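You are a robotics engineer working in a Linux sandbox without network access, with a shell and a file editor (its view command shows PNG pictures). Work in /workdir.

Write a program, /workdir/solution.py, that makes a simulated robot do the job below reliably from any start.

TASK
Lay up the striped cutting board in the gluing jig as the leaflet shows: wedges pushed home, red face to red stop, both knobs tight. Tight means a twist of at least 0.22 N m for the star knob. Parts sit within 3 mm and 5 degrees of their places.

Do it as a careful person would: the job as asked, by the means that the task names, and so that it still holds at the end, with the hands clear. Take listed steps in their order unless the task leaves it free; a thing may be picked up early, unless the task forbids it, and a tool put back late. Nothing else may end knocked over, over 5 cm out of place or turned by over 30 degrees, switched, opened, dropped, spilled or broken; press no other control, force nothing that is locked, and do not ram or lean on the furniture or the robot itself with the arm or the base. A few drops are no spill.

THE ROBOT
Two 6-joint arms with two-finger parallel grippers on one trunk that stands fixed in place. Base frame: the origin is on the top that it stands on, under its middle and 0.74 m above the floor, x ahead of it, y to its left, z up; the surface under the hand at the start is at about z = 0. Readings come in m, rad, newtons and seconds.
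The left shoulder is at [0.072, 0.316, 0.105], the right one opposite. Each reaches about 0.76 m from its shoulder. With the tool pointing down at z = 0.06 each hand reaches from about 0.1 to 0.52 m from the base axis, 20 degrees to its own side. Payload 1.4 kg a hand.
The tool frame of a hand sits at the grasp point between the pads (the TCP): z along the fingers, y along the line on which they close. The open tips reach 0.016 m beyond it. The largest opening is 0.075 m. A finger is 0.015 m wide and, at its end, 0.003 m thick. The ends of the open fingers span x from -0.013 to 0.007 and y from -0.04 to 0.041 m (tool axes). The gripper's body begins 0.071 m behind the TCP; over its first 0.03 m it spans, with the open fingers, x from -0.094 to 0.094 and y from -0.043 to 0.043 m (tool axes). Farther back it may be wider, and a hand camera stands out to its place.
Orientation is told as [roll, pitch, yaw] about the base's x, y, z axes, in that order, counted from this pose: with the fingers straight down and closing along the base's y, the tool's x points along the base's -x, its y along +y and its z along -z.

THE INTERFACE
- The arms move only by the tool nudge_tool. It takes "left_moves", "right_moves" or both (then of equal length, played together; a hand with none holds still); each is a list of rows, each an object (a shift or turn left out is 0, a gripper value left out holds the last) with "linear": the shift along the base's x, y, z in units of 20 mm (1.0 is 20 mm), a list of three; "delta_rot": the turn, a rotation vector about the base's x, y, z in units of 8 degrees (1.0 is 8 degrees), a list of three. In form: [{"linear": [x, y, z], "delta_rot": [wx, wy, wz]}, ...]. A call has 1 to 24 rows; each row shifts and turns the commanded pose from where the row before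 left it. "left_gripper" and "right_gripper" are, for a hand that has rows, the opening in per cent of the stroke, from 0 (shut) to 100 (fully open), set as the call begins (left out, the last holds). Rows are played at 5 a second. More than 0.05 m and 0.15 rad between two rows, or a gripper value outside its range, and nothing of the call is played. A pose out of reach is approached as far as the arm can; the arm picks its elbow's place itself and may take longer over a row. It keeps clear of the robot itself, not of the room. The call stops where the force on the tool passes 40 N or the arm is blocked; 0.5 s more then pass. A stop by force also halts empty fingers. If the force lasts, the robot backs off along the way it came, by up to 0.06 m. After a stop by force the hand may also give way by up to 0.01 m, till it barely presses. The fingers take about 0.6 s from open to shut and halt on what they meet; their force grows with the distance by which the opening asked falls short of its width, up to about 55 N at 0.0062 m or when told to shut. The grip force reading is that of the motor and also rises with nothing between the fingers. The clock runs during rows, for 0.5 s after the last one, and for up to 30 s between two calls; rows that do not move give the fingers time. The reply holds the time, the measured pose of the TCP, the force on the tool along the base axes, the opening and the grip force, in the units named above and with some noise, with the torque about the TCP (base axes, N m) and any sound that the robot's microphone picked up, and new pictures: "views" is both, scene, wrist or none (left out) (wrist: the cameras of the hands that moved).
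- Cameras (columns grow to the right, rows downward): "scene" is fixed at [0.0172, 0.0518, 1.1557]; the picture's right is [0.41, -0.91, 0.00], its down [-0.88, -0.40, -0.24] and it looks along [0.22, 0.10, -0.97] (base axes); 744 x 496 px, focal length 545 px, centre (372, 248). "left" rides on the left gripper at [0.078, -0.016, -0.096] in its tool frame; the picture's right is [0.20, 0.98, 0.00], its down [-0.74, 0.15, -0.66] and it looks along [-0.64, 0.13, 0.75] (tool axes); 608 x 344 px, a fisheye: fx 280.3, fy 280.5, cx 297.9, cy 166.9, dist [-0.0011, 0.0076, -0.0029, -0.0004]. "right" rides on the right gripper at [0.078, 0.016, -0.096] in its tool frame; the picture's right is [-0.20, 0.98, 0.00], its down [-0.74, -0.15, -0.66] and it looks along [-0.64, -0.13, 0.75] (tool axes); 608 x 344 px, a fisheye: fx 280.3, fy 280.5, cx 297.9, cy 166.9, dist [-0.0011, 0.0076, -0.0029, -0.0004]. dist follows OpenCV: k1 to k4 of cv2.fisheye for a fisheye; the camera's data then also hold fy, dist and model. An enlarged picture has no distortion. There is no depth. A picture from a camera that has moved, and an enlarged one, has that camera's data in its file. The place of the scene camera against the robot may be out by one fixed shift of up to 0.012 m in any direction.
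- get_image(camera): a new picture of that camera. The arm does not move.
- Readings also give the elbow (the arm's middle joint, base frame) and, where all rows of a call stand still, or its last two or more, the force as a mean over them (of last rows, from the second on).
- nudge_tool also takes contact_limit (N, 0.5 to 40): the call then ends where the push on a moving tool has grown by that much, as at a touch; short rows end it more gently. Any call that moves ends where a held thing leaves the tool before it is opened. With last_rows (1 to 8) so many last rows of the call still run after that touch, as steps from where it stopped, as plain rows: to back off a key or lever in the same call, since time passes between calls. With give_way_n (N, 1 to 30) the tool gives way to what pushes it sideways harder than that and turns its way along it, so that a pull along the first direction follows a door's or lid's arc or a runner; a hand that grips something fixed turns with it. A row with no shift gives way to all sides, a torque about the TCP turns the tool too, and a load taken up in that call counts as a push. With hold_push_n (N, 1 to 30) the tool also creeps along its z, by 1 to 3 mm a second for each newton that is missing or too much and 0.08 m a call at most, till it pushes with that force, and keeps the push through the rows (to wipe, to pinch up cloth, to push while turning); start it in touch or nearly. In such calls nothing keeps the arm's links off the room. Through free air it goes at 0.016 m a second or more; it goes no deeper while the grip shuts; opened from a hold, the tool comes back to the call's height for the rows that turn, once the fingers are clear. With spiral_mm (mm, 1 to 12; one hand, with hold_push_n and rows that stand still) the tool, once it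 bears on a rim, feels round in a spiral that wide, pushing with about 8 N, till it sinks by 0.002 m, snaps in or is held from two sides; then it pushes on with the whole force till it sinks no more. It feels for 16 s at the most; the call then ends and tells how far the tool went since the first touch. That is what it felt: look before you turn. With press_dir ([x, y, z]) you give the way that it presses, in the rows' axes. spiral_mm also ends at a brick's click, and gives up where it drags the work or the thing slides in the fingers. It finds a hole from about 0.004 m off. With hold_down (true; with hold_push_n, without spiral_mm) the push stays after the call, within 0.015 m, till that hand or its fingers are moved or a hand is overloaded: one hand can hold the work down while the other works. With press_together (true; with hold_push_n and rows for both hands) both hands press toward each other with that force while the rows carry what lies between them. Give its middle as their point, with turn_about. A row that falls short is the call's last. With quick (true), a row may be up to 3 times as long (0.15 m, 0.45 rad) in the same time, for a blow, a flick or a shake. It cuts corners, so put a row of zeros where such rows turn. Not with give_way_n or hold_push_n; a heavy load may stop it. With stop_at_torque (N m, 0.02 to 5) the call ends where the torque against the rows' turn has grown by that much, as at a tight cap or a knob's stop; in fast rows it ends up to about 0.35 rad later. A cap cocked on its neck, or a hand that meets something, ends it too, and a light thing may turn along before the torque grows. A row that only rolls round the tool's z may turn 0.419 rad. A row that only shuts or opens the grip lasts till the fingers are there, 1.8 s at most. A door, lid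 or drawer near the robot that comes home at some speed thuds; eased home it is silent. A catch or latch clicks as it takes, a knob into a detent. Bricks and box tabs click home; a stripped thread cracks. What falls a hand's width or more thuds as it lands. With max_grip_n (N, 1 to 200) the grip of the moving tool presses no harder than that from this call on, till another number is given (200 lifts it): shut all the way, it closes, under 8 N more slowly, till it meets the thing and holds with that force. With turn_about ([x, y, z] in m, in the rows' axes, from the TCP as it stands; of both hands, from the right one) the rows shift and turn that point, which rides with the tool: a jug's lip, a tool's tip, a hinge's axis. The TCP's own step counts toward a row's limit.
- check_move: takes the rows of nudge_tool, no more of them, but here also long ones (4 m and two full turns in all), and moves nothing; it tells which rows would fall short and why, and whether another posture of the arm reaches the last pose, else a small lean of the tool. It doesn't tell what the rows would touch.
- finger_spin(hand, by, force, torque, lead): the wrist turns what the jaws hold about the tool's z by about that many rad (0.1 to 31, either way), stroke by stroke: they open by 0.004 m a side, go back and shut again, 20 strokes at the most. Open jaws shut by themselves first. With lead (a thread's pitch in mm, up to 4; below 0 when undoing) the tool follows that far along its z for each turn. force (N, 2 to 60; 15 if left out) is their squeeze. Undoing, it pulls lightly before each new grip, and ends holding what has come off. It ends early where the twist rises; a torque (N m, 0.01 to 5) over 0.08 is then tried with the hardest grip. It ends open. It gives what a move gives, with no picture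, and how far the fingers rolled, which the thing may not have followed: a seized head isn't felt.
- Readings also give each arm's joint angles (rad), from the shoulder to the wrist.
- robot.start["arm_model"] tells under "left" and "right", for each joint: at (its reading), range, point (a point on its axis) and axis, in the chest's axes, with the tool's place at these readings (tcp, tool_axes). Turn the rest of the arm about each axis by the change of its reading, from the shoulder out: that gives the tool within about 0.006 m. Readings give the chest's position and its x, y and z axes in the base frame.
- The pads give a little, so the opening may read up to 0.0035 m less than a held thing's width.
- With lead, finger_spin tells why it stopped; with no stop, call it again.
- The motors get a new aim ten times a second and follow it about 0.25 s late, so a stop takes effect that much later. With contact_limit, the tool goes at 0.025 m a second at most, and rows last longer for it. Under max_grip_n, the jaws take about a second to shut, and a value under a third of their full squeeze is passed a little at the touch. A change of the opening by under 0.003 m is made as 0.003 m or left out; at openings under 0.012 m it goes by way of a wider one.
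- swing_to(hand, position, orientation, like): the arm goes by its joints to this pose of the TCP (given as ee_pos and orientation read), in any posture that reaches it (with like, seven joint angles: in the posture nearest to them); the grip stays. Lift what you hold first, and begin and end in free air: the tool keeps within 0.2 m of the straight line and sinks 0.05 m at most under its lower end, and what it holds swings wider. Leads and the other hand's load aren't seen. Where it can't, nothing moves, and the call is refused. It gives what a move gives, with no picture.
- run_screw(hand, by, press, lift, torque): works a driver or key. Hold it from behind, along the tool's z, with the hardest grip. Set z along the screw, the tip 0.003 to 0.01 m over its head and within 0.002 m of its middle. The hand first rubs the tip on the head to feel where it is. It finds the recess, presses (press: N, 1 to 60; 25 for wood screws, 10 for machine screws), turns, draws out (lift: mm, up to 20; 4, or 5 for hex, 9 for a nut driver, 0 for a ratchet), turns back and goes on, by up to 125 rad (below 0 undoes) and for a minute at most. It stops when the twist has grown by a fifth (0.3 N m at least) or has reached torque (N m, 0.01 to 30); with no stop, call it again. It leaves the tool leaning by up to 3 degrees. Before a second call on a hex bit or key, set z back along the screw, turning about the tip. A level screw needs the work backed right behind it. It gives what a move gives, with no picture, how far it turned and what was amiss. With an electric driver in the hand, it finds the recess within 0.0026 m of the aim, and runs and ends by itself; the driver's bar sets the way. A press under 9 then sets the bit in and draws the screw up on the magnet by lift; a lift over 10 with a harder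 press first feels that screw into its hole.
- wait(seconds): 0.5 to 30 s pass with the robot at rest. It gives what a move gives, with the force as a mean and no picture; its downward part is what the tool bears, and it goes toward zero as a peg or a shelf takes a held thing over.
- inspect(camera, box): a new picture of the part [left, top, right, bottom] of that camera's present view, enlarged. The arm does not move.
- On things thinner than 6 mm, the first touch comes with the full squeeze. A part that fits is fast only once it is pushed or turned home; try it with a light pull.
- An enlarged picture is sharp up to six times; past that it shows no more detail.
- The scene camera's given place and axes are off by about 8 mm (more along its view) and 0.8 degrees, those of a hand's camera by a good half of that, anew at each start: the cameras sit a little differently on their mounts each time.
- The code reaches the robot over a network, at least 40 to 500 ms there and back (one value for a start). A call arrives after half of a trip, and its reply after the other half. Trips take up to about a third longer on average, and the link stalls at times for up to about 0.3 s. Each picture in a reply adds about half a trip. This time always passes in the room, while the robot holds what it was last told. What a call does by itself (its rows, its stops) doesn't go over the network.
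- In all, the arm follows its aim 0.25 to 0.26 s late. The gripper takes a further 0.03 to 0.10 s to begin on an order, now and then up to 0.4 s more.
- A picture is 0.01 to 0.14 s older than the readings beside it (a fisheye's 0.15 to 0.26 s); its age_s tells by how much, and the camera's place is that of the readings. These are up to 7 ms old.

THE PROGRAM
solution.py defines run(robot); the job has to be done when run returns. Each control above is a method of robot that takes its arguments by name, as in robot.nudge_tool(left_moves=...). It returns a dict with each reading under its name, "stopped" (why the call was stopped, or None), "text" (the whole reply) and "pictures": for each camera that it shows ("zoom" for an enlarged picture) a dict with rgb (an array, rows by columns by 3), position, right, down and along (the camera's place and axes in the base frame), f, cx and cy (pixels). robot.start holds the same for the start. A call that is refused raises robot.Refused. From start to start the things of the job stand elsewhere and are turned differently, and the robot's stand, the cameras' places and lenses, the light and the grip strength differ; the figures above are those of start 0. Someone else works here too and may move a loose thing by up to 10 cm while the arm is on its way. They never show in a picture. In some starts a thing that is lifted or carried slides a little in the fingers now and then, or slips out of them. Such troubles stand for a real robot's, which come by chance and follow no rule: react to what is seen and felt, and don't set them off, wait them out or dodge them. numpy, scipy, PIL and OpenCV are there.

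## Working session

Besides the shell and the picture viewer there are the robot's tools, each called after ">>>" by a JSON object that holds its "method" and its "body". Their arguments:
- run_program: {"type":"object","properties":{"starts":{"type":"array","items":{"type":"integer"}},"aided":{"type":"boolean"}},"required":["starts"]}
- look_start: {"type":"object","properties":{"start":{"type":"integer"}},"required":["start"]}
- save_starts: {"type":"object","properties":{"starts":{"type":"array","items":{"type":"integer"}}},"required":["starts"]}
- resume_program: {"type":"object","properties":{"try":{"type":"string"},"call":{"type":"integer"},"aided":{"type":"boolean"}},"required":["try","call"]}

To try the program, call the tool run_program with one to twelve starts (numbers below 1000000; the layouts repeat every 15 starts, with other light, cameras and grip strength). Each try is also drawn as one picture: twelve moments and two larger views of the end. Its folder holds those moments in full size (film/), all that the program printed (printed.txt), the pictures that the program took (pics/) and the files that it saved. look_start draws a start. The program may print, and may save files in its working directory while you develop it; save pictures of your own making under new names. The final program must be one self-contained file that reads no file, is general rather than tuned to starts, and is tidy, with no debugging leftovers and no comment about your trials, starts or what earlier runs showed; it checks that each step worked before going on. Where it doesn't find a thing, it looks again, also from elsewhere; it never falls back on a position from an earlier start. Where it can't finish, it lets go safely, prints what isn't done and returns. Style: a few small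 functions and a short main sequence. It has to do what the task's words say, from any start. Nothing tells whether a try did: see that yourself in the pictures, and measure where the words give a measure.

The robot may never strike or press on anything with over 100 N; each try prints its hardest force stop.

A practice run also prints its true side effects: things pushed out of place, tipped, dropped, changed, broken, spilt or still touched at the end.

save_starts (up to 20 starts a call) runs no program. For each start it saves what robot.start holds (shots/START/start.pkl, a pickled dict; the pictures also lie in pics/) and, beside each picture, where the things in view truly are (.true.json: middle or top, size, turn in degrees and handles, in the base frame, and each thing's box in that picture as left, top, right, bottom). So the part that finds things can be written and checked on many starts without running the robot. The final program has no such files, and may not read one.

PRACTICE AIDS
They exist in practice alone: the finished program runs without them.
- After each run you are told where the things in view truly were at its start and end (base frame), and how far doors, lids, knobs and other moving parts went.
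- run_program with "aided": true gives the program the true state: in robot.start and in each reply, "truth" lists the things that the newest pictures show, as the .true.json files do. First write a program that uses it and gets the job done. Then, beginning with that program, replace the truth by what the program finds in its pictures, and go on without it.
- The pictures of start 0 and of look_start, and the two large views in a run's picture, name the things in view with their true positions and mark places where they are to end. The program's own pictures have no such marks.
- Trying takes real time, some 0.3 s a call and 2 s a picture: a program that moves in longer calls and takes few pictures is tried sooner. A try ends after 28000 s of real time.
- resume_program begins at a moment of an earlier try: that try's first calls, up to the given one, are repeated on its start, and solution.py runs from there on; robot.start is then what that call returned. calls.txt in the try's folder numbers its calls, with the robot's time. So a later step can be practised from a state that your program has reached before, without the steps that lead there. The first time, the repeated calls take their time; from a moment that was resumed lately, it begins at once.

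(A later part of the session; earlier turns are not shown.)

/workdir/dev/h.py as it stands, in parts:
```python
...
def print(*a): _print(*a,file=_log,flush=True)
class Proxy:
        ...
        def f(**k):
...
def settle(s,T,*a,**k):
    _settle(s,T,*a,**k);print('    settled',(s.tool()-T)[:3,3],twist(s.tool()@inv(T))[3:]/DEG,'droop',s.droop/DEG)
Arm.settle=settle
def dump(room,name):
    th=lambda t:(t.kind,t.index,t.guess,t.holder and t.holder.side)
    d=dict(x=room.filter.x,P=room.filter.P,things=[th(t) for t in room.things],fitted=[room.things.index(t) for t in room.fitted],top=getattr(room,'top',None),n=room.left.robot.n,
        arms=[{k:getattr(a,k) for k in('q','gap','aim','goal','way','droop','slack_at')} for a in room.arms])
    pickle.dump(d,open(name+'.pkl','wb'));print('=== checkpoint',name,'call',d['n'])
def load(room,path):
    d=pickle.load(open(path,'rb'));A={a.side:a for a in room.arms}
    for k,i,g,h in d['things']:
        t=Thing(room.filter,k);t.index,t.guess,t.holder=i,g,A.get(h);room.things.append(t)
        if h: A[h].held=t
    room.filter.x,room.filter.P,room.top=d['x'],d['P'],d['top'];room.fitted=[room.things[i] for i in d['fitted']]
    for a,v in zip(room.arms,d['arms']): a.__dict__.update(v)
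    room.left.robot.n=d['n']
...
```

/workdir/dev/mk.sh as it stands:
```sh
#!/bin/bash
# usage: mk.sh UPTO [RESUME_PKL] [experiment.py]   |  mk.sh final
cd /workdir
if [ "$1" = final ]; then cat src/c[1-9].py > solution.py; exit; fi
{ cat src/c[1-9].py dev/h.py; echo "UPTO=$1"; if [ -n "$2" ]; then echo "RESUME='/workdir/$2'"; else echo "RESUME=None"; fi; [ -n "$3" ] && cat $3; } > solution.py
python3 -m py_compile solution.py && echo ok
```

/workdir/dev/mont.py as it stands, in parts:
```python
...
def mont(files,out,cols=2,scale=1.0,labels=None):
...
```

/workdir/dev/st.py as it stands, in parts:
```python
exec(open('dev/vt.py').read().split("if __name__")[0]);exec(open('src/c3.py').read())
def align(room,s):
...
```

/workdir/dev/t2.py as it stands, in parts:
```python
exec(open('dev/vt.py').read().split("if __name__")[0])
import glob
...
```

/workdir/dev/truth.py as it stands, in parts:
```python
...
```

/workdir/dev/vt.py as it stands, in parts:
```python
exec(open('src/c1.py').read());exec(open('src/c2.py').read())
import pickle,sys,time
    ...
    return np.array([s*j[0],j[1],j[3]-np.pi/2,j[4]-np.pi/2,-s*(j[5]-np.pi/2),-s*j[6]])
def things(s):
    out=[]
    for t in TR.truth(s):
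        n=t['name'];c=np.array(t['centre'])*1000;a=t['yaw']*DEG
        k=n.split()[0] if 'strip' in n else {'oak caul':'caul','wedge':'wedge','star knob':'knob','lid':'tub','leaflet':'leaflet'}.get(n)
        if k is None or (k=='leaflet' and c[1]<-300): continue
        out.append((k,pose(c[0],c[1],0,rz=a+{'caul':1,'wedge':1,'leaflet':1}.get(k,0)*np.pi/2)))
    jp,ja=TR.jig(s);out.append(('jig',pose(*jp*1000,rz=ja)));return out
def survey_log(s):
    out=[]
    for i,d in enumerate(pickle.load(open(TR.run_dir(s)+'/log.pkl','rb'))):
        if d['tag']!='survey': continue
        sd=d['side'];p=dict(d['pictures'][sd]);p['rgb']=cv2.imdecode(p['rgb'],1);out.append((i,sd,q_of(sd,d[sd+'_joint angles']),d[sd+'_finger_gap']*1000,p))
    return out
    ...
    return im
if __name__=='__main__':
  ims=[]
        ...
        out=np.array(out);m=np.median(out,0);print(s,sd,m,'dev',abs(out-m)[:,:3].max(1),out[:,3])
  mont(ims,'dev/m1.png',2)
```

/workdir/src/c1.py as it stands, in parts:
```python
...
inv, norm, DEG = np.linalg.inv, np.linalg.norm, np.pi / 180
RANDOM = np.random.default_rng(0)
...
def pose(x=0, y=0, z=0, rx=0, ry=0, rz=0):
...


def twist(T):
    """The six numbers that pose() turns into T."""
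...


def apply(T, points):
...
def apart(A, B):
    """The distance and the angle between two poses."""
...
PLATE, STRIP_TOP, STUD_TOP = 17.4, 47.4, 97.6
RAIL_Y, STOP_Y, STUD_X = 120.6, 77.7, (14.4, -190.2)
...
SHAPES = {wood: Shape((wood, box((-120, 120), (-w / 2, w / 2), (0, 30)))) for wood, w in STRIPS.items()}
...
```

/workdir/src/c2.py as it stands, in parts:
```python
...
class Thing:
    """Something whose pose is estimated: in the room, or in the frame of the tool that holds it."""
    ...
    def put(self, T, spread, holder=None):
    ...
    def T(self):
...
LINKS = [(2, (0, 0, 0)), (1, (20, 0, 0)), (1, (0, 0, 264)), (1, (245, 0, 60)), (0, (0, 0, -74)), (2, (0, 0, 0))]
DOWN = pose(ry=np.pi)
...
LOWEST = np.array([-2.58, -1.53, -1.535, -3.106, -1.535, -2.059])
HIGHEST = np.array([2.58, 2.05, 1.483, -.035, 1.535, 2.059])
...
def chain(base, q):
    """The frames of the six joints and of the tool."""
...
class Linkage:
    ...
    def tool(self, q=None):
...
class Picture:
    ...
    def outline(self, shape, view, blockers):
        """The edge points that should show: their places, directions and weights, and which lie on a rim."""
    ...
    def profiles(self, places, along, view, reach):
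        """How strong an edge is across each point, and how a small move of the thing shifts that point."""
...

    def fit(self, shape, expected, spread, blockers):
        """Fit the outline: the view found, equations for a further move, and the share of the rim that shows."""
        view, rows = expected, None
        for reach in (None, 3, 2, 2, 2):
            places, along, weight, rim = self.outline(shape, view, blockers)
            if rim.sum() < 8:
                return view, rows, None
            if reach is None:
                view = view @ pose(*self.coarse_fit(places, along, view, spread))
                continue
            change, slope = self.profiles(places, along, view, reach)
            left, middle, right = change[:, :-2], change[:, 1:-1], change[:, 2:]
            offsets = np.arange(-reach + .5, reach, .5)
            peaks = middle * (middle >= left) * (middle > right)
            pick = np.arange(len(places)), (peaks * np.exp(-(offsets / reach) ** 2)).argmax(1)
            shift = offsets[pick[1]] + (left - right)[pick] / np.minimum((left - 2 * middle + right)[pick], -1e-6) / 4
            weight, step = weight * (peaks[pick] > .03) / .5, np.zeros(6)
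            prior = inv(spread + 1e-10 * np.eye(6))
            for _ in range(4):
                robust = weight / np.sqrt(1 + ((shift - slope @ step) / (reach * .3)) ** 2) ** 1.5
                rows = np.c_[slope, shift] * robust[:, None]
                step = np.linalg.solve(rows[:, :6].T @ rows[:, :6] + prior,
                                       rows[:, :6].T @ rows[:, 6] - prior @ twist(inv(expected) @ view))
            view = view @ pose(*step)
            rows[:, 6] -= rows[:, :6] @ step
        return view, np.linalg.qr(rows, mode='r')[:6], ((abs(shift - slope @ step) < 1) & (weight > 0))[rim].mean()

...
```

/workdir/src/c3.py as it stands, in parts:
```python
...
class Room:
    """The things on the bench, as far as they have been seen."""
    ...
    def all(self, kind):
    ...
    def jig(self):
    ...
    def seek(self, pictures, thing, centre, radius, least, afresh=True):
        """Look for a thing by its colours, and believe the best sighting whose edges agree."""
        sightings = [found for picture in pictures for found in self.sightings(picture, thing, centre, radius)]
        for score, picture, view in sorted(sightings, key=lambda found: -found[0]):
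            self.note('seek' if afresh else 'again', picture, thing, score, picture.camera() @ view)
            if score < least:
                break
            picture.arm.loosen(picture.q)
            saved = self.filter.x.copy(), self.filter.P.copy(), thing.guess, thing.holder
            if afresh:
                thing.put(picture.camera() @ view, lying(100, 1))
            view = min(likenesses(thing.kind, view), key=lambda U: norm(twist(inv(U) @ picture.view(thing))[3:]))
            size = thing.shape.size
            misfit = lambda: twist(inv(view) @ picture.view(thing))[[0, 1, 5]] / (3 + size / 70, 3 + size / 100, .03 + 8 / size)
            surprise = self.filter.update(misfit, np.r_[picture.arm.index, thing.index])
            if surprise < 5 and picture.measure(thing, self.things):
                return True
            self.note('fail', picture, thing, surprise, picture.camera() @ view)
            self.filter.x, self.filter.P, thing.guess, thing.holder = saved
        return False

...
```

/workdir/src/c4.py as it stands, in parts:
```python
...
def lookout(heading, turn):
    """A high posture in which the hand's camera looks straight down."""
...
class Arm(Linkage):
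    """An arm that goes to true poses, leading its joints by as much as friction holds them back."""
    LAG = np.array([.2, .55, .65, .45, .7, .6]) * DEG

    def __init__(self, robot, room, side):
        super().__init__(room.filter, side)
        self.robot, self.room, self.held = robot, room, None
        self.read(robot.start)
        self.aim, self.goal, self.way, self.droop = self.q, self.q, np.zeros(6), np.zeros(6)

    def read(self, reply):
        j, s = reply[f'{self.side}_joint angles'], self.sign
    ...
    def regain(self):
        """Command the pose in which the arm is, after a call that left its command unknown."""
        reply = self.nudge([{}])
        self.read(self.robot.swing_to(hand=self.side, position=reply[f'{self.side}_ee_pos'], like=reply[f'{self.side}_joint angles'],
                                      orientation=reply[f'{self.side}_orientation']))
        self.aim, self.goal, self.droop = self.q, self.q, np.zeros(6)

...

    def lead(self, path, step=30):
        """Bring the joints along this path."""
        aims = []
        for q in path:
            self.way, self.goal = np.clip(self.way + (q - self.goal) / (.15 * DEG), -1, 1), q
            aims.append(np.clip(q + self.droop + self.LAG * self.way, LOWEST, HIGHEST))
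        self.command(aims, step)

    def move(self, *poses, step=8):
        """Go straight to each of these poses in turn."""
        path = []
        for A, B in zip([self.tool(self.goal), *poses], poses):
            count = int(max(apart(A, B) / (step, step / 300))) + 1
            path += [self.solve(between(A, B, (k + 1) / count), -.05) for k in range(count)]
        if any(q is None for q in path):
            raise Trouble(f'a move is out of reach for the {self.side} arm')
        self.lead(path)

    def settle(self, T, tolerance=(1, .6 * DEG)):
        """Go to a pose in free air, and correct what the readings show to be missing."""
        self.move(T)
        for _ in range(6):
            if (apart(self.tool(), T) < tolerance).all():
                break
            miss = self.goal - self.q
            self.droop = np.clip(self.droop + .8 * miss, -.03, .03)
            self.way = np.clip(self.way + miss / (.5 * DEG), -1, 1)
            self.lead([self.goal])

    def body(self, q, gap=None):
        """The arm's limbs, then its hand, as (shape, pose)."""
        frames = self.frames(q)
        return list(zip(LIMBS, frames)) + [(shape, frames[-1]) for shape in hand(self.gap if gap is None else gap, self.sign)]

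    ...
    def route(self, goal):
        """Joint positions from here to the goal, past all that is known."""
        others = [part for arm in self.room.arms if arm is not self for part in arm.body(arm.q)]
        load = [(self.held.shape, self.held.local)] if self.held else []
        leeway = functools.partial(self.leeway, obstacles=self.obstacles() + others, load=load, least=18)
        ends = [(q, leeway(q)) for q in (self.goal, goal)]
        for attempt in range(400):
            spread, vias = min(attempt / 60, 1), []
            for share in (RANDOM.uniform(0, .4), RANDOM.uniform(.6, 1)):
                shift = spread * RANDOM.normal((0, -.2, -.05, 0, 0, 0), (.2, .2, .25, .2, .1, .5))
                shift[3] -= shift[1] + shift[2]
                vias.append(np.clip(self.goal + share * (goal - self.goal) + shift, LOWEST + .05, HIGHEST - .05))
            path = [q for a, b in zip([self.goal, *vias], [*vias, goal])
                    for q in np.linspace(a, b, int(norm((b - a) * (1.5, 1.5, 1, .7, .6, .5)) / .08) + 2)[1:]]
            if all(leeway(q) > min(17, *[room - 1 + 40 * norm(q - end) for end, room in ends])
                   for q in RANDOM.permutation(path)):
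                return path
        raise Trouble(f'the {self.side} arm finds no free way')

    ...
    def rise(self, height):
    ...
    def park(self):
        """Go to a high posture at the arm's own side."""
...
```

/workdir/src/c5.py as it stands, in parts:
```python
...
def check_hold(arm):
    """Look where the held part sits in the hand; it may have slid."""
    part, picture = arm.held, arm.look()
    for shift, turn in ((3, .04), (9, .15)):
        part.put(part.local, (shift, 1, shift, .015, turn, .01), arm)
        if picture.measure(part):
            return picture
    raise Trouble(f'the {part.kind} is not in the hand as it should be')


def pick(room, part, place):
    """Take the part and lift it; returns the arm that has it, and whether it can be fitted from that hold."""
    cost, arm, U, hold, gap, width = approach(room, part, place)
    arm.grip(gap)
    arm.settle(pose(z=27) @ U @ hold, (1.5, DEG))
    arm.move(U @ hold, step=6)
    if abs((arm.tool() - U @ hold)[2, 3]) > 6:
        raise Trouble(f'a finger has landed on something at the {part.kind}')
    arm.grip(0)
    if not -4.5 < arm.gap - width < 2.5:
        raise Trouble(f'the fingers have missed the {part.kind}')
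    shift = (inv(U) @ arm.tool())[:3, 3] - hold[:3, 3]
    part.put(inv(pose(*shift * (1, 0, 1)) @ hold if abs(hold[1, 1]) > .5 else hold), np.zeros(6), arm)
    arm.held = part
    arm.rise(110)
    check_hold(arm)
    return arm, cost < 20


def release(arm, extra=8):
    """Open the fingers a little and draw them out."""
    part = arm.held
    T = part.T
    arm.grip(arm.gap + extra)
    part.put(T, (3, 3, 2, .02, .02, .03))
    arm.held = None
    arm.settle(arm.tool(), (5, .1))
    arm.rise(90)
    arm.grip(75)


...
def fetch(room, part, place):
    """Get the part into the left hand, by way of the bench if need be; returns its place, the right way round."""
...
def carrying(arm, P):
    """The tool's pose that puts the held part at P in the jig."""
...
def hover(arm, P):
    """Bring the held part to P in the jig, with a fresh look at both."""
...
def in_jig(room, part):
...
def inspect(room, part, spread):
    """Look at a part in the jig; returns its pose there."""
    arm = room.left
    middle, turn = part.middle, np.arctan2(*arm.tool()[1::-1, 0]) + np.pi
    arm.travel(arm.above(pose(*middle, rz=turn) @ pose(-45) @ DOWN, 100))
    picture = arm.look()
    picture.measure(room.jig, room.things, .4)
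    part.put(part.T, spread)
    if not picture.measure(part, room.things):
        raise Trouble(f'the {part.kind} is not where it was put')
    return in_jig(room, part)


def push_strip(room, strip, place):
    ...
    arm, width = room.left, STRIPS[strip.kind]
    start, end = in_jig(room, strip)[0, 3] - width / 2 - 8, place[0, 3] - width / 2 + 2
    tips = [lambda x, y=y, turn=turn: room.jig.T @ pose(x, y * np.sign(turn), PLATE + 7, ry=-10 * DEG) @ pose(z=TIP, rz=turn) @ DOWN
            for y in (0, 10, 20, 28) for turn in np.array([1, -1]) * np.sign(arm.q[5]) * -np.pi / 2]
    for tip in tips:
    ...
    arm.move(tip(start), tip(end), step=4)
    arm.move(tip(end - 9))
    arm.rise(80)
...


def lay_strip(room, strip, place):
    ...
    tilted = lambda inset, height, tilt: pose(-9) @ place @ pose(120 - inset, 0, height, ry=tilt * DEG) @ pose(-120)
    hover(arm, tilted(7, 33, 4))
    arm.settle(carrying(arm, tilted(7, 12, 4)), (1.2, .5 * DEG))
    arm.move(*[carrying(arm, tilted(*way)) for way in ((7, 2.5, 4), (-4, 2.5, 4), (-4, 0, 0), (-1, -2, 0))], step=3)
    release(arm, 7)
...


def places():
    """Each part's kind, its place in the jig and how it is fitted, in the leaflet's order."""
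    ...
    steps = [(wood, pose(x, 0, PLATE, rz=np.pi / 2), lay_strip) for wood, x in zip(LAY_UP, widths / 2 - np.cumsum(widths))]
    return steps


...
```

```bash
cd /workdir; python3 - <<'E'
s=open('src/c4.py').read()
s=s.replace("""    LAG = np.array([.2, .55, .65, .45, .7, .6]) * DEG
""","""    LAG, STIFFNESS = np.array([.25, .6, .6, .45, .7, .6]) * DEG, np.array([80, 80, 80, 20, 10, 10]) * 1000
""")
s=s.replace("self.aim, self.goal, self.way, self.droop = self.q, self.q, np.zeros(6), np.zeros(6)","self.aim = self.goal = self.q")
s=s.replace("self.aim, self.goal, self.droop = self.q, self.q, np.zeros(6)","self.aim = self.goal = self.q")
a=s.index("    def lead(self");b=s.index("    def move(self")
s=s[:a]+'''    def droop(self, q):
        """By how much the load bends each joint."""
        if not self.held:
            return np.zeros(6)
        frames = chain(self.base, q)
        middle, weight = apply(frames[-1] @ self.held.local, self.held.shape.middle), 6.4e-6 * self.held.shape.hulls[0].volume
        return np.array([np.cross(middle - T[:3, 3], (0, 0, weight)) @ T[:3, axis] for T, (axis, _) in zip(frames, LINKS)]) / self.STIFFNESS

    def lead(self, path, step=30):
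        """Bring the joints along this path."""
        aims, ahead = [], self.aim - self.goal
        for q in path:
            change, self.goal = q - self.goal, q
            short = self.droop(q) + self.LAG * np.sign(change) - ahead
            ahead = ahead + short * (1 - np.exp(-abs(change) / np.where(short * change > 0, .2 * DEG, 2 * DEG)))
            aims.append(np.clip(q + ahead, LOWEST, HIGHEST))
        self.command(aims, step)

'''+s[b:]
a=s.index("        for _ in range(6):\n            if (apart(self.tool(), T)");b=s.index("    def body(self")
s=s[:a]+'''        for _ in range(6):
            if (apart(self.tool(), T) < tolerance).all():
                break
            self.command([self.aim + (self.goal - self.q).clip(-DEG, DEG)], 30)

'''+s[b:]
s=s.replace("""                   for q in RANDOM.permutation(path)):
                return path
""","""                   for q in RANDOM.permutation(path)):
                return [*vias, goal]
""")
s=s.replace("tolerance=(1, .6 * DEG)","tolerance=(1.2, .6 * DEG)")
open('src/c4.py','w').write(s)

s=open('src/c2.py').read()
s=s.replace('''    def fit(self, shape, expected, spread, blockers):
        """Fit the outline: the view found, equations for a further move, and the share of the rim that shows."""
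        view, rows = expected, None
        for reach in (None, 3, 2, 2, 2):
            places, along, weight, rim = self.outline(shape, view, blockers)
''','''    def slide(self, shape, view, reach, blockers):
        """The shift along a long part's length that puts its ends where its edges end."""
        def score(shift):
            places, along, _, rim = self.outline(shape, view @ pose(shift), blockers)
            change = self.profiles(places, along, view @ pose(shift), 1)[0].max(1) if len(places) else np.zeros(0)
            return ((change / (change + .06) - .5) * np.where(rim, 1, .4)).sum() - (shift / reach) ** 2
        return max(np.arange(-reach, reach, 1.5), key=score)

    def fit(self, shape, expected, spread, blockers):
        """Fit the outline: the view found, equations for a further move, and the share of the rim that shows."""
        view, rows = expected, None
        for turn, reach in enumerate((None, 3, 2, 2, 2)):
            if turn == 2 and 200 < shape.size < 300 and spread[0, 0] > 9:
                view = view @ pose(self.slide(shape, view, min(3 * spread[0, 0] ** .5, 60), blockers))
            places, along, weight, rim = self.outline(shape, view, blockers)
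''')
open('src/c2.py','w').write(s)

s=open('src/c3.py').read()
s=s.replace("/ (3 + size / 70, 3 + size / 100, .03 + 8 / size)","/ (20 if 200 < size < 300 else 3 + size / 70, 3 + size / 100, .03 + 8 / size)")
open('src/c3.py','w').write(s)

s=open('src/c5.py').read()
s=s.replace("arm.rise(110)","arm.rise(122)")
s=s.replace("""    for shift, turn in ((3, .04), (9, .15)):
        part.put(part.local, (shift, 1, shift, .015, turn, .01), arm)
""","""    for shift, turn in ((1.5, .03), (6, .15)):
        part.put(part.local, (3 * shift, .7, shift, .01, turn, .007), arm)
""")
s=s.replace("    arm.settle(arm.tool(), (5, .1))\n","    arm.goal = arm.q\n    arm.command([arm.q], 30)\n")
s=s.replace("pose(-45) @ DOWN, 100)","pose(-80) @ DOWN, 100)")
s=s.replace("place[0, 3] - width / 2 + 2","place[0, 3] - width / 2 + 7")
s=s.replace("* np.sign(arm.q[5]) * -np.pi / 2]","* np.sign(arm.q[5]) * np.pi / 2]")
s=s.replace("arm.move(tip(end - 9))","arm.move(tip(end - 15))")
s=s.replace("tilted(7, 33, 4)","tilted(7, 33, 5)").replace("tilted(7, 12, 4)","tilted(7, 12, 5)").replace("((7, 2.5, 4), (-4, 2.5, 4), (-4, 0, 0), (-1, -2, 0))","((7, 1, 5), (-8, 1, 5), (-7, -1, -1), (-1, -3, 0))")
s=s.replace('''def places():''','''def set_wedge(room, wedge, place):
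    arm, place = room.left, fetch(room, wedge, place)
    hover(arm, pose(-2, 0, 46) @ place)
    arm.move(*[carrying(arm, pose(x, 0, z) @ place) for x, z in ((-2, 24), (0, 0))], step=4)
    print('wedge in', twist(inv(place) @ in_jig(room, wedge)))
    for z in (-5, -10, -15, -20):
        arm.move(carrying(arm, pose(0, 0, z) @ place), step=4)
        print('wedge pressed', twist(inv(place) @ in_jig(room, wedge)))
    arm.move(carrying(arm, pose(0, 0, -1) @ place))
    release(arm, 16)
    print('wedge', twist(inv(place) @ inspect(room, wedge, (3, 3, 3, .03, .03, .03))).round(3))


def places():''').replace("    return steps\n","    return steps + [('wedge', pose(-155, y, PLATE), set_wedge) for y in (STOP_Y, -STOP_Y)]\n")
open('src/c5.py','w').write(s)

s=open('dev/h.py').read()
s=s.replace(",'droop',s.droop/DEG)",")").replace("'way','droop',","")
s=s.replace("def dump(room,name):","""_command=Arm.command;CMD=[]
def command(s,aims,step):
    q=s.q;_command(s,aims,step);CMD.append((s.robot.n,s.side,q,np.array(aims),s.q,s.droop(s.q),s.held and s.held.kind))
Arm.command=command
def dump(room,name):
    pickle.dump(CMD,open('cmd.pkl','wb'))""")
open('dev/h.py','w').write(s)
E
dev/mk.sh 8 runs/011_start0/c1.pkl
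```

```text
ok
```

>>> {"method": "resume_program", "body": {"try": "011_start0", "call": 86}}

```text
start 0: the program ran to its end; ended at 247 s after 1 calls; force stops 0; side effects: none; picture: runs/012_start0/film.png
truly, at the start (base frame, m): cherry strip middle [0.308, 0.511, 0.015], turned -74.0 degrees; maple strip middle [0.231, -0.075, 0.015], turned 96.0 degrees; walnut strip middle [0.142, 0.052, 0.015], turned -89.0 degrees; padauk strip middle [0.232, 0.544, 0.015], turned -91.0 degrees; maple strip middle [0.521, 0.519, 0.015], turned 179.0 degrees; cherry strip middle [0.188, 0.405, 0.015], turned 88.0 degrees; wedge middle [0.453, -0.183, 0.033], turned -151.0 degrees; wedge middle [0.409, -0.042, 0.033], turned 90.0 degrees; oak caul middle [0.334, -0.06, 0.013], turned 0.0 degrees; star knob middle [0.387, -0.244, 0.012], turned 105.0 degrees; star knob middle [0.495, -0.294, 0.012], turned -11.0 degrees; lid middle [0.637, -0.26, 0.088], turned -90.0 degrees; hand cleaner tub middle [0.637, -0.26, 0.045], turned -90.0 degrees
truly, at the end (base frame, m): cherry strip middle [0.308, 0.511, 0.015], turned -74.0 degrees; maple strip middle [0.231, -0.075, 0.015], turned 96.0 degrees; walnut strip middle [0.142, 0.052, 0.015], turned -89.0 degrees; padauk strip middle [0.232, 0.544, 0.015], turned -91.0 degrees; maple strip middle [0.521, 0.519, 0.015], turned 179.0 degrees; cherry strip middle [0.421, 0.229, 0.033], turned -90.0 degrees; wedge middle [0.453, -0.183, 0.033], turned -151.0 degrees; wedge middle [0.409, -0.042, 0.033], turned 90.0 degrees; oak caul middle [0.334, -0.06, 0.013], turned 0.0 degrees; star knob middle [0.387, -0.244, 0.012], turned 105.0 degrees; star knob middle [0.495, -0.294, 0.012], turned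 -11.0 degrees; leaflet middle [0.594, 0.2, 0.133], turned -95.0 degrees; narrow rail middle [0.172, -0.691, 0.01], turned -89.0 degrees; wide rail middle [0.172, -0.774, 0.01], turned -91.0 degrees; narrow rail middle [0.172, -0.862, 0.01], turned -88.0 degrees
FAIL TypeError("'numpy.ndarray' object is not callable")
fitted 1 calls 87 cpu 1
```

```bash
cd /workdir; sed -i "s/for a,v in zip(room.arms,d\['arms'\]): a.__dict__.update(v)/for a,v in zip(room.arms,d['arms']): a.__dict__.update({k:v[k] for k in('q','gap','aim','goal','slack_at')})/" dev/h.py
cat > dev/mock.py <<'E'
# planner test without physics or vision: mock.py start[:seed] ...
import glob,sys,time,pickle,traceback
exec(''.join(open(f).read() for f in sorted(glob.glob('src/c[1-9].py'))))
exec('def things'+open('dev/vt.py').read().split('def things')[1].split('def survey_log')[0]);sys.path.insert(0,'dev');import truth as TR
np.set_printoptions(precision=2,suppress=True,linewidth=190)
_print=print;print=lambda *a:None
class Pic:
    def measure(s,*a,**k): return True
class Robot:
    def __init__(s,n): s.start=pickle.load(open(f'shots/{n%15}/start.pkl','rb'))
ROWS=[0]
def nudge(s,rows,**o): s.q=s.aim;ROWS[0]+=len(rows);return {'stopped':None}
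def grip(s,gap): s.gap=gap if gap>0 or not s.want else s.want
Arm.nudge=nudge;Arm.grip=grip;Arm.look=lambda s:Pic();Arm.LAG=np.zeros(6)+1e-9;Arm.droop=lambda s,q:np.zeros(6);Arm.want=0;Arm.regain=lambda s:None
Room.refresh=lambda *a,**k:None;Room.seek=lambda *a,**k:True
_approach=approach;OUT=[]
def approach(*a):
    r=_approach(*a);r[1].want=r[5];t=twist(r[3]@DOWN);OUT.append('%s%s%.0f'%(a[1].kind[:2],r[1].side[0].upper(),r[0])+('(%d,%d,%d)'%(t[0],t[4]/DEG,t[3]/DEG) if r[0]>20 else ''));return r
_release=release
def release(arm,*a): _release(arm,*a);arm.want=0
exec(open('dev/mockx.py').read())
for arg in sys.argv[1:]:
    n,seed=(list(map(int,arg.split(':')))+[None])[:2]
    room=Room(Robot(n));t0=time.time();OUT.clear();ROWS[0]=0
    for k,T in things(n)[::-1]:
        t=Thing(room.filter,k);t.put(T,np.zeros(6));room.things.append(t)
    if not room.all('leaflet'): t=Thing(room.filter,'leaflet');t.put(room.jig.T@pose(175),np.zeros(6));room.things.append(t)
    room.top=ConvexHull(np.concatenate([apply(t.T,t.shape.corners)[:,:2] for t in room.things]+[[a.base[:2,3] for a in room.arms]])).equations
    try:
        for a in room.arms: a.q=a.aim=a.goal=lookout(.3,a.sign);a.park()
        for kind,place,method in places(): fit(room,kind,place,method)
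    except Trouble as e: OUT.append('FAIL %s @%s'%(e,[f.name+':%d'%f.lineno for f in traceback.extract_tb(e.__traceback__)][2:]))
    _print(arg,'%.0fs rows %d'%(time.time()-t0,ROWS[0]),*OUT,flush=True)
E
touch dev/mockx.py; (OMP_NUM_THREADS=1 python3 dev/mock.py 0 1 2 3 4 5 6 7 > dev/o1 2>&1 & OMP_NUM_THREADS=1 python3 dev/mock.py 8 9 10 11 12 13 14 > dev/o2 2>&1; wait); cat dev/o1 dev/o2; dev/mk.sh 8 runs/011_start0/c1.pkl
```

```text
0 9s rows 2021 chL0 maL0 waL0 paL0 maL22(-26,-9,0) maL0 chL0 weR22(0,0,0) weL1 weR23(1,0,15) weL0
1 4s rows 787 chL0 maL0 waR22(22,0,0) waL0 FAIL no hand can get at the padauk @['lay_strip:1069', 'fetch:1006', 'pick:948', 'approach:18', 'approach:919']
2 4s rows 1833 chL0 maL0 waL2 paL0 maL4 chL2 weL21(1,0,15) weL1 weR23(-1,-9,0) weL1
3 6s rows 1904 chL0 maL2 waL0 paL0 maL27(22,0,11) maL0 chL0 weL22(1,0,15) weL1 weR24(2,0,31) weL1
4 7s rows 1969 chL0 maL6 waL1 paL0 maL22(-26,-9,0) maL0 chL0 weR21(0,0,0) weL1 weR24(2,0,31) weL2
5 4s rows 1678 chL0 maL0 waL0 paL0 maL2 chL0 weL1 weL22(1,0,15) weL1
6 6s rows 1705 chL0 maL0 waL0 paL2 maL0 chL22(-1,-9,0) chL1 weL0 weL23(0,-7,-7) weL1
7 10s rows 1523 chL25(26,31,0) chL1 maL0 waL0 paL0 maL34(-79,-31,-11) maL0 chL26(-5,-45,0) chL0 FAIL the left arm cannot get that high @['lay_strip:1077', 'inspect:1038', 'above:815']
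8 7s rows 1871 chL0 maL0 waL0 paL0 maL26(-54,-32,0) maL0 chL1 weL21(1,0,15) weL1 weL25(0,-7,7) weL0
9 6s rows 1917 chL0 maL0 waL2 paL0 maL24(-4,-32,0) maL0 chL0 weL20(0,0,0) weL1 weR21(0,0,0) weL2
10 4s rows 1732 chL0 maL0 waL1 paL0 maL1 chL0 weL1 weR21(0,0,0) weL2
11 4s rows 815 chL0 maL0 waL1 paL0 FAIL no hand can get at the maple @['lay_strip:1069', 'fetch:1006', 'pick:948', 'approach:18', 'approach:919']
12 8s rows 2106 chL0 maL0 waR21(22,0,0) waL2 paL0 maL1 chL0 weR22(0,0,0) weL2 weR24(-2,-19,0) weL2
13 8s rows 2054 chL0 maL6 waL0 paL0 maL27(22,0,-11) maL0 chL0 weR21(0,0,0) weL2 weR22(0,0,0) weL1
14 4s rows 1679 chL0 maL1 waL1 paL0 maL0 chL0 weL0 weR26(0,-15,15) weL1
ok
```

>>> {"method": "resume_program", "body": {"try": "011_start0", "call": 86}}

```text
start 0: the program ran to its end; ended at 441 s after 101 calls; force stops 0; side effects: none; picture: runs/013_start0/film.png
truly, at the start (base frame, m): cherry strip middle [0.308, 0.511, 0.015], turned -74.0 degrees; maple strip middle [0.231, -0.075, 0.015], turned 96.0 degrees; walnut strip middle [0.142, 0.052, 0.015], turned -89.0 degrees; padauk strip middle [0.232, 0.544, 0.015], turned -91.0 degrees; maple strip middle [0.521, 0.519, 0.015], turned 179.0 degrees; cherry strip middle [0.188, 0.405, 0.015], turned 88.0 degrees; wedge middle [0.453, -0.183, 0.033], turned -151.0 degrees; wedge middle [0.409, -0.042, 0.033], turned 90.0 degrees; oak caul middle [0.334, -0.06, 0.013], turned 0.0 degrees; star knob middle [0.387, -0.244, 0.012], turned 105.0 degrees; star knob middle [0.495, -0.294, 0.012], turned -11.0 degrees; lid middle [0.637, -0.26, 0.088], turned -90.0 degrees; hand cleaner tub middle [0.637, -0.26, 0.045], turned -90.0 degrees
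truly, at the end (base frame, m): cherry strip middle [0.308, 0.511, 0.015], turned -74.0 degrees; maple strip middle [0.398, 0.231, 0.033], turned 90.0 degrees; walnut strip middle [0.374, 0.153, 0.04], turned -90.0 degrees; padauk strip middle [0.232, 0.544, 0.015], turned -91.0 degrees; maple strip middle [0.521, 0.519, 0.015], turned 179.0 degrees; cherry strip middle [0.421, 0.229, 0.033], turned -90.0 degrees; wedge middle [0.453, -0.183, 0.033], turned -151.0 degrees; wedge middle [0.409, -0.042, 0.033], turned 90.0 degrees; oak caul middle [0.334, -0.06, 0.013], turned 0.0 degrees; star knob middle [0.387, -0.244, 0.012], turned 105.0 degrees; star knob middle [0.495, -0.294, 0.012], turned -11.0 degrees; narrow rail middle [0.172, -0.691, 0.01], turned -89.0 degrees; wide rail middle [0.172, -0.774, 0.01], turned -91.0 degrees; narrow rail middle [0.172, -0.862, 0.01], turned -88.0 degrees
FAIL Trouble('the padauk is gone')
fitted 3 calls 187 cpu 6
```

```bash
cd /workdir; cat > dev/lay.py <<'E'
exec(open('dev/vt.py').read().split("if __name__")[0])
ims=[]
for s in map(int,sys.argv[1:]):
    im=np.full((420,560,3),255,np.uint8);px=lambda p:np.int32(np.c_[330-p[:,1]*.42,370-p[:,0]*.42])
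    for k,T in things(s):
        for h in SHAPES[k].hulls: cv2.polylines(im,[cv2.convexHull(px(apply(T,h.points)))],True,(0,0,0))
        cv2.putText(im,k[:3],tuple(px(T[None,:3,3])[0].tolist()),0,.4,(255,0,0))
    for y in(300,-300):
        for r in(45,440,600): cv2.circle(im,tuple(px(np.array([[60,y]]))[0].tolist()),int(r*.42),(0,150,255))
    ims.append(im)
mont(ims,'dev/m1.png',2,1,sys.argv[1:])
E
OMP_NUM_THREADS=1 python3 dev/lay.py 1 11 7 8
```

```text
(no output)
```

View /workdir/dev/m1.png

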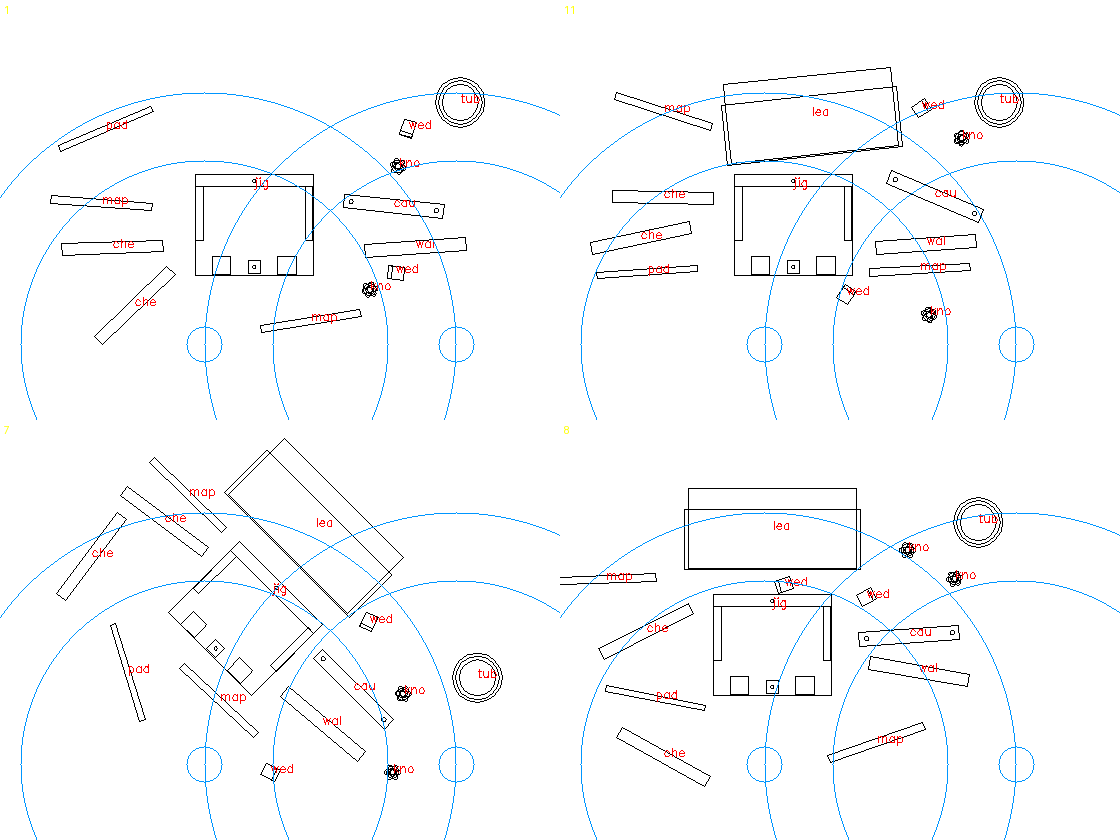

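```bash
cd /workdir; cat > dev/lg.sh <<'E'
#!/bin/bash
# lg.sh run from-pattern to-pattern [all]
sed -n "/$2/,/$3/p" /workdir/runs/$1/log.txt | sed "s/left_moves/L/;s/right_moves/R/;s/nudge //;s/_gripper//;s/  */ /g" | cut -c1-150 | if [ -z "$4" ]; then grep -v "^ #.*gap [0-9.]* *$" | grep -v "^[<>] \(release\|push\|check_hold left\|pick\|insp\|hover left\)"; else cat; fi
E
chmod +x dev/lg.sh; dev/lg.sh 013_start0 "fit maple" "Traceback" | grep -v " miss"
```

```text
=== fit maple
> approach maple 
 measure#90 caul True share 1.00 moved [-1.73 0.97 0.89 -0.02 0.27 -0.18]
 measure#90 wedge True share 1.00 moved [-0.44 0.05 -0.25 0.04 -0. 0.04]
 measure#90 wedge True share 0.99 moved [ 0.03 0.01 -0.08 -0.04 -0.05 -0.06]
 seek #90 maple 0.71 [ 230.09 -122.95] -84
 measure#90 maple True share 0.99 moved [-43.96 -0.76 -0.02 0. 0.01 -0.14]
< approach cpu 0.8 ('cost 0.1', 'left', array([22., 0., 30., 0., 0., 0.]), 42)
 settled [ 0.65 1.41 -2.85] [ 0.56 -0.04 -0.06]
 measure#102 maple True share 0.95 moved [ 3.05 0.51 1.41 -0.21 -1.19 -0.11]
< check_hold cpu 0.1 [19.49 -0.56 25.76 0.21 1.19 0.1 ]
 measure#105 maple True share 0.94 moved [-1.61 0.06 -0.1 -0.06 0.83 0.04]
< check_hold cpu 0.1 [20.73 -0.66 26.16 0.27 0.36 0.06]
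 measure#105 jig True share 0.72 moved [-0.46 1.05 1.31 -0.09 -0.05 0.26]
 settled [-0.16 -0.73 -0.8 ] [-0.11 0.18 -0.15]
< hover cpu 0.3 
 settled [-0.87 -0.5 -0.12] [-0.28 -0.06 -0.04]
 measure#117 jig True share 0.71 moved [ 0.49 -0.24 0.16 -0.11 -0.03 -0.22]
 measure#117 maple True share 0.90 moved [-2.37 -0.45 -1.2 -0.14 -0.83 -0.22]
released [ -0.06 -12.45 -2.25 -0.01 -0.01 -0.01]
 settled [ 0.4 -0.29 -1.54] [ 0.11 0.03 -0.09]
 measure#132 jig True share 0.67 moved [-0.94 0.04 -1.52 -0.09 0.29 -0.01]
 measure#132 maple True share 0.89 moved [-0.49 -0.76 -1.49 -0.2 -0.34 -0.14]
pushed [-0.5 -0.75 -1.46 -0. -0.01 -0. ]
=== checkpoint c2 call 132
=== fit walnut
> approach walnut 
 measure#135 jig True share 0.98 moved [ 1.23 -1.8 1.64 -0.15 -0.33 -0.19]
 measure#135 caul True share 0.98 moved [ 0.04 -0.15 0.39 -0. 0.11 0.06]
 measure#135 maple True share 1.00 moved [-0.87 -0.23 1.39 -0.14 0.5 0.08]
 measure#135 wedge True share 1.00 moved [0.04 0.07 0.38 0.07 0.01 0.09]
 seek #135 walnut 0.66 [134.63 40.93] -88
 measure#135 walnut True share 0.88 moved [-4.65 0.54 0.01 -0. -0. -1. ]
< approach cpu 0.8 ('cost 0.1', 'left', array([22., 0., 30., 0., 0., 0.]), 54)
 settled [-0.75 -0.38 -0.49] [ 0.04 -0.11 0.08]
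 measure#142 walnut True share 0.78 moved [ 0.71 -0.17 3.19 0.2 -0.24 0.2 ]
< check_hold cpu 0.1 [22.2 0.19 28.78 -0.19 0.24 -0.2 ]
 measure#145 walnut True share 0.83 moved [ 0.01 -0.03 0.94 0.05 0.25 -0.09]
< check_hold cpu 0.1 [22.07 0.28 27.94 -0.25 -0.01 -0.11]
 measure#145 jig True share 0.79 moved [-0.51 0.01 -0.21 -0.01 0.08 0.13]
 settled [-0.24 0.13 -0.98] [-0.09 0.21 0.08]
< hover cpu 0.4 
 settled [-0.39 -0.35 -0.89] [-0.16 0.05 0.08]
 measure#166 jig True share 0.71 moved [ 0.64 0.3 0.76 -0.09 -0.12 -0.16]
 measure#166 walnut True share 0.72 moved [ 2.99 -1.46 -0.18 -0.69 0.08 0.02]
released [ 3.46 -8.47 7.17 0.01 0.02 -0.01]
 settled [-0.77 0.28 -1.15] [ 0.21 0.32 -0.31]
 measure#180 jig True share 0.70 moved [-1.17 0.37 -0.75 -0.01 0.24 -0.02]
 measure#180 walnut True share 0.60 moved [-0.82 -1.55 2.55 -0.67 -0.09 0.61]
pushed [-0.81 -1.54 2.54 -0.01 -0. 0.01]
=== checkpoint c3 call 180
=== fit padauk
> approach padauk 
 measure#184 maple True share 1.00 moved [-0.45 -0.58 -0.77 -0.09 0.07 -0.03]
 measure#184 cherry True share 0.97 moved [ 0.1 1.01 -0.86 0.08 -0.02 -0.17]
 seek #184 padauk 0.62 [228.52 602.73] -89
 measure#184 padauk True share 0.75 moved [-0.45 -0.72 -0.03 0. -0. -2.71]
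 measure#187 cherry True share 0.96 moved [ 0.84 -0.38 -0.55 -0.1 -0.16 -0.07]
 seek #187 padauk 0.27 [226.45 574.19] 89
Traceback (most recent call last):
```

```bash
cd /workdir; python3 dev/mont.py dev/m1.png 2 1 runs/013_start0/o1{35,42,45,66,84,87}.png;  dev/lg.sh 013_start0 "#135.*views" "#165" all | grep -v measure | cut -c1-110
```

```text
 #135 341.9 {'L': 1, 'views': 'wrist'} [0.1288, 0.0091, 0.1175] F [1.6, -4.9, 1.8] gap 0.075 
 seek #135 walnut 0.66 [134.63 40.93] -88
< approach cpu 0.8 ('cost 0.1', 'left', array([22., 0., 30., 0., 0., 0.]), 54)
 #136 344.6 {'L': 5, 'left': 72.0} [0.1286, 0.0092, 0.1174] F [1.4, -4.9, 1.0] gap 0.0539 
 #137 347.3 {'L': 10} [0.1289, 0.0056, 0.0642] F [0.6, -0.3, 2.3] gap 0.0539 
 miss [-2.35 -0.17 1.95] [-0.23 0.36 0.08] dq [-0.19 -0.31 -0.11 0.24 -0.4 0.28]
 #138 348.5 {'L': 3} [0.1305, 0.0055, 0.0614] F [1.2, -0.2, 1.6] gap 0.0539 
 settled [-0.75 -0.38 -0.49] [ 0.04 -0.11 0.08]
 #139 350.6 {'L': 7} [0.131, 0.0046, 0.0367] F [0.2, -0.6, 2.0] gap 0.0539 
 miss [-0.14 -0.54 2.08] [-0.13 -0.15 0.25] dq [-0.06 -0.19 -0.29 0.3 0.12 0.32]
 #140 352.5 {'L': 5, 'left': 0.0} [0.1321, 0.0047, 0.0366] F [-0.4, 0.0, 5.0] gap 0.0296 
 #141 356.1 {'L': 15} [0.1348, 0.0107, 0.1534] F [-0.9, 2.0, -3.6] gap 0.0296 
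 miss [ 2.39 2.03 -3.24] [ 1.08 -0.29 0.21] dq [ 0.24 0.52 0.32 0.17 0.52 -0.04]
> check_hold left
 #142 357.0 {'L': 1, 'views': 'wrist'} [0.1349, 0.0107, 0.1534] F [-1.0, 2.7, -3.8] gap 0.0296 
< check_hold cpu 0.1 [22.2 0.19 28.78 -0.19 0.24 -0.2 ]
< pick cpu 0.9 
> hover left 
 #143 360.7 {'L': 14} [0.3676, 0.2068, 0.1406] F [-0.5, -0.2, 1.4] gap 0.0296 
 #144 363.0 {'L': 8} [0.3673, 0.2054, 0.0958] F [0.2, 0.0, 0.9] gap 0.0296 
 miss [0.4 2.13 4.34] [ 0.5 -0.26 0.03] dq [ 0.09 -0.25 -0.57 0.79 0.57 -0.04]
> check_hold left
 #145 363.9 {'L': 1, 'views': 'wrist'} [0.3673, 0.2054, 0.0957] F [0.1, -0.2, 0.3] gap 0.0296 
< check_hold cpu 0.1 [22.07 0.28 27.94 -0.25 -0.01 -0.11]
 #146 365.4 {'L': 3} [0.3671, 0.2052, 0.0937] F [-1.4, 0.0, 0.2] gap 0.0296 
 miss [0.86 1.73 3.87] [ 0.37 -0.4 -0.01] dq [ 0.09 -0.28 -0.45 0.53 0.52 -0.08]
 #147 366.7 {'L': 3} [0.3643, 0.2045, 0.088] F [-0.8, 1.0, -0.7] gap 0.0296 
 #148 367.9 {'L': 3} [0.364, 0.2039, 0.0863] F [-2.8, 1.5, -1.8] gap 0.0296 
 #149 369.2 {'L': 3} [0.3642, 0.2037, 0.0865] F [-2.9, 1.0, -2.2] gap 0.0296 
 #150 370.5 {'L': 3} [0.3657, 0.2032, 0.0881] F [-3.7, 2.5, -2.9] gap 0.0296 
 #151 371.8 {'L': 3} [0.3662, 0.2033, 0.0885] F [-4.5, 2.3, -2.5] gap 0.0296 
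 settled [-0.24 0.13 -0.98] [-0.09 0.21 0.08]
< hover cpu 0.4 
 #152 373.4 {'L': 5} [0.3639, 0.2039, 0.0713] F [-0.8, -0.2, 1.5] gap 0.0296 
 miss [-2.41 0.66 2.66] [-0.03 0.29 0.08] dq [-0. -0.42 -0.1 0.76 -0.17 0.07]
 #153 374.7 {'L': 3} [0.3646, 0.2039, 0.0702] F [-0.8, 0.9, 3.4] gap 0.0296 
 #154 375.9 {'L': 3} [0.3674, 0.2026, 0.0685] F [-0.5, -0.1, 3.7] gap 0.0296 
 #155 377.2 {'L': 3} [0.3674, 0.2026, 0.0684] F [-1.3, 0.2, 2.4] gap 0.0296 
 #156 378.5 {'L': 3} [0.3671, 0.2021, 0.0683] F [-0.8, 0.8, 3.6] gap 0.0296 
 #157 379.8 {'L': 3} [0.3669, 0.2015, 0.0683] F [-0.7, 0.3, 3.1] gap 0.0296 
 #158 381.0 {'L': 3} [0.3665, 0.2022, 0.068] F [-2.1, 1.6, 2.3] gap 0.0296 
 settled [-0.39 -0.35 -0.89] [-0.16 0.05 0.08]
 #159 386.7 {'L': 24} [0.3682, 0.1975, 0.0559] F [3.7, -5.4, 5.5] gap 0.0296 
 #160 387.5 {'L': 1} [0.3682, 0.1976, 0.0558] F [3.4, -4.9, 5.1] gap 0.0296 
 miss [ 1.31 0.02 10.03] [ 1. -1.05 -0.53] dq [-0.62 -0.87 -1.12 1.45 1.37 0.09]
> release left 
 #161 389.2 {'L': 5, 'left': 48.800000000000004} [0.3663, 0.2012, 0.0529] F [1.4, -1.9, 2.6] gap 0.0366 
 #162 390.5 {'L': 3} [0.3659, 0.2003, 0.053] F [1.1, -0.7, -0.3] gap 0.0366 
 #163 393.5 {'L': 12} [0.3646, 0.2031, 0.1387] F [-0.2, -0.2, -2.1] gap 0.0366 
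 miss [-1.07 1.04 -3.95] [ 0.31 0.67 -0.05] dq [ 0.08 0.31 0.59 -0.17 -0. -0.14]
 #164 395.4 {'L': 5, 'left': 100.0} [0.3646, 0.2027, 0.139] F [0.2, 0.0, -1.1] gap 0.0746 
< release cpu 0.0 
> inspect walnut 
 #165 397.5 {'L': 7} [0.3678, 0.3048, 0.1437] F [3.8, -2.2, 2.8] gap 0.0746 
```

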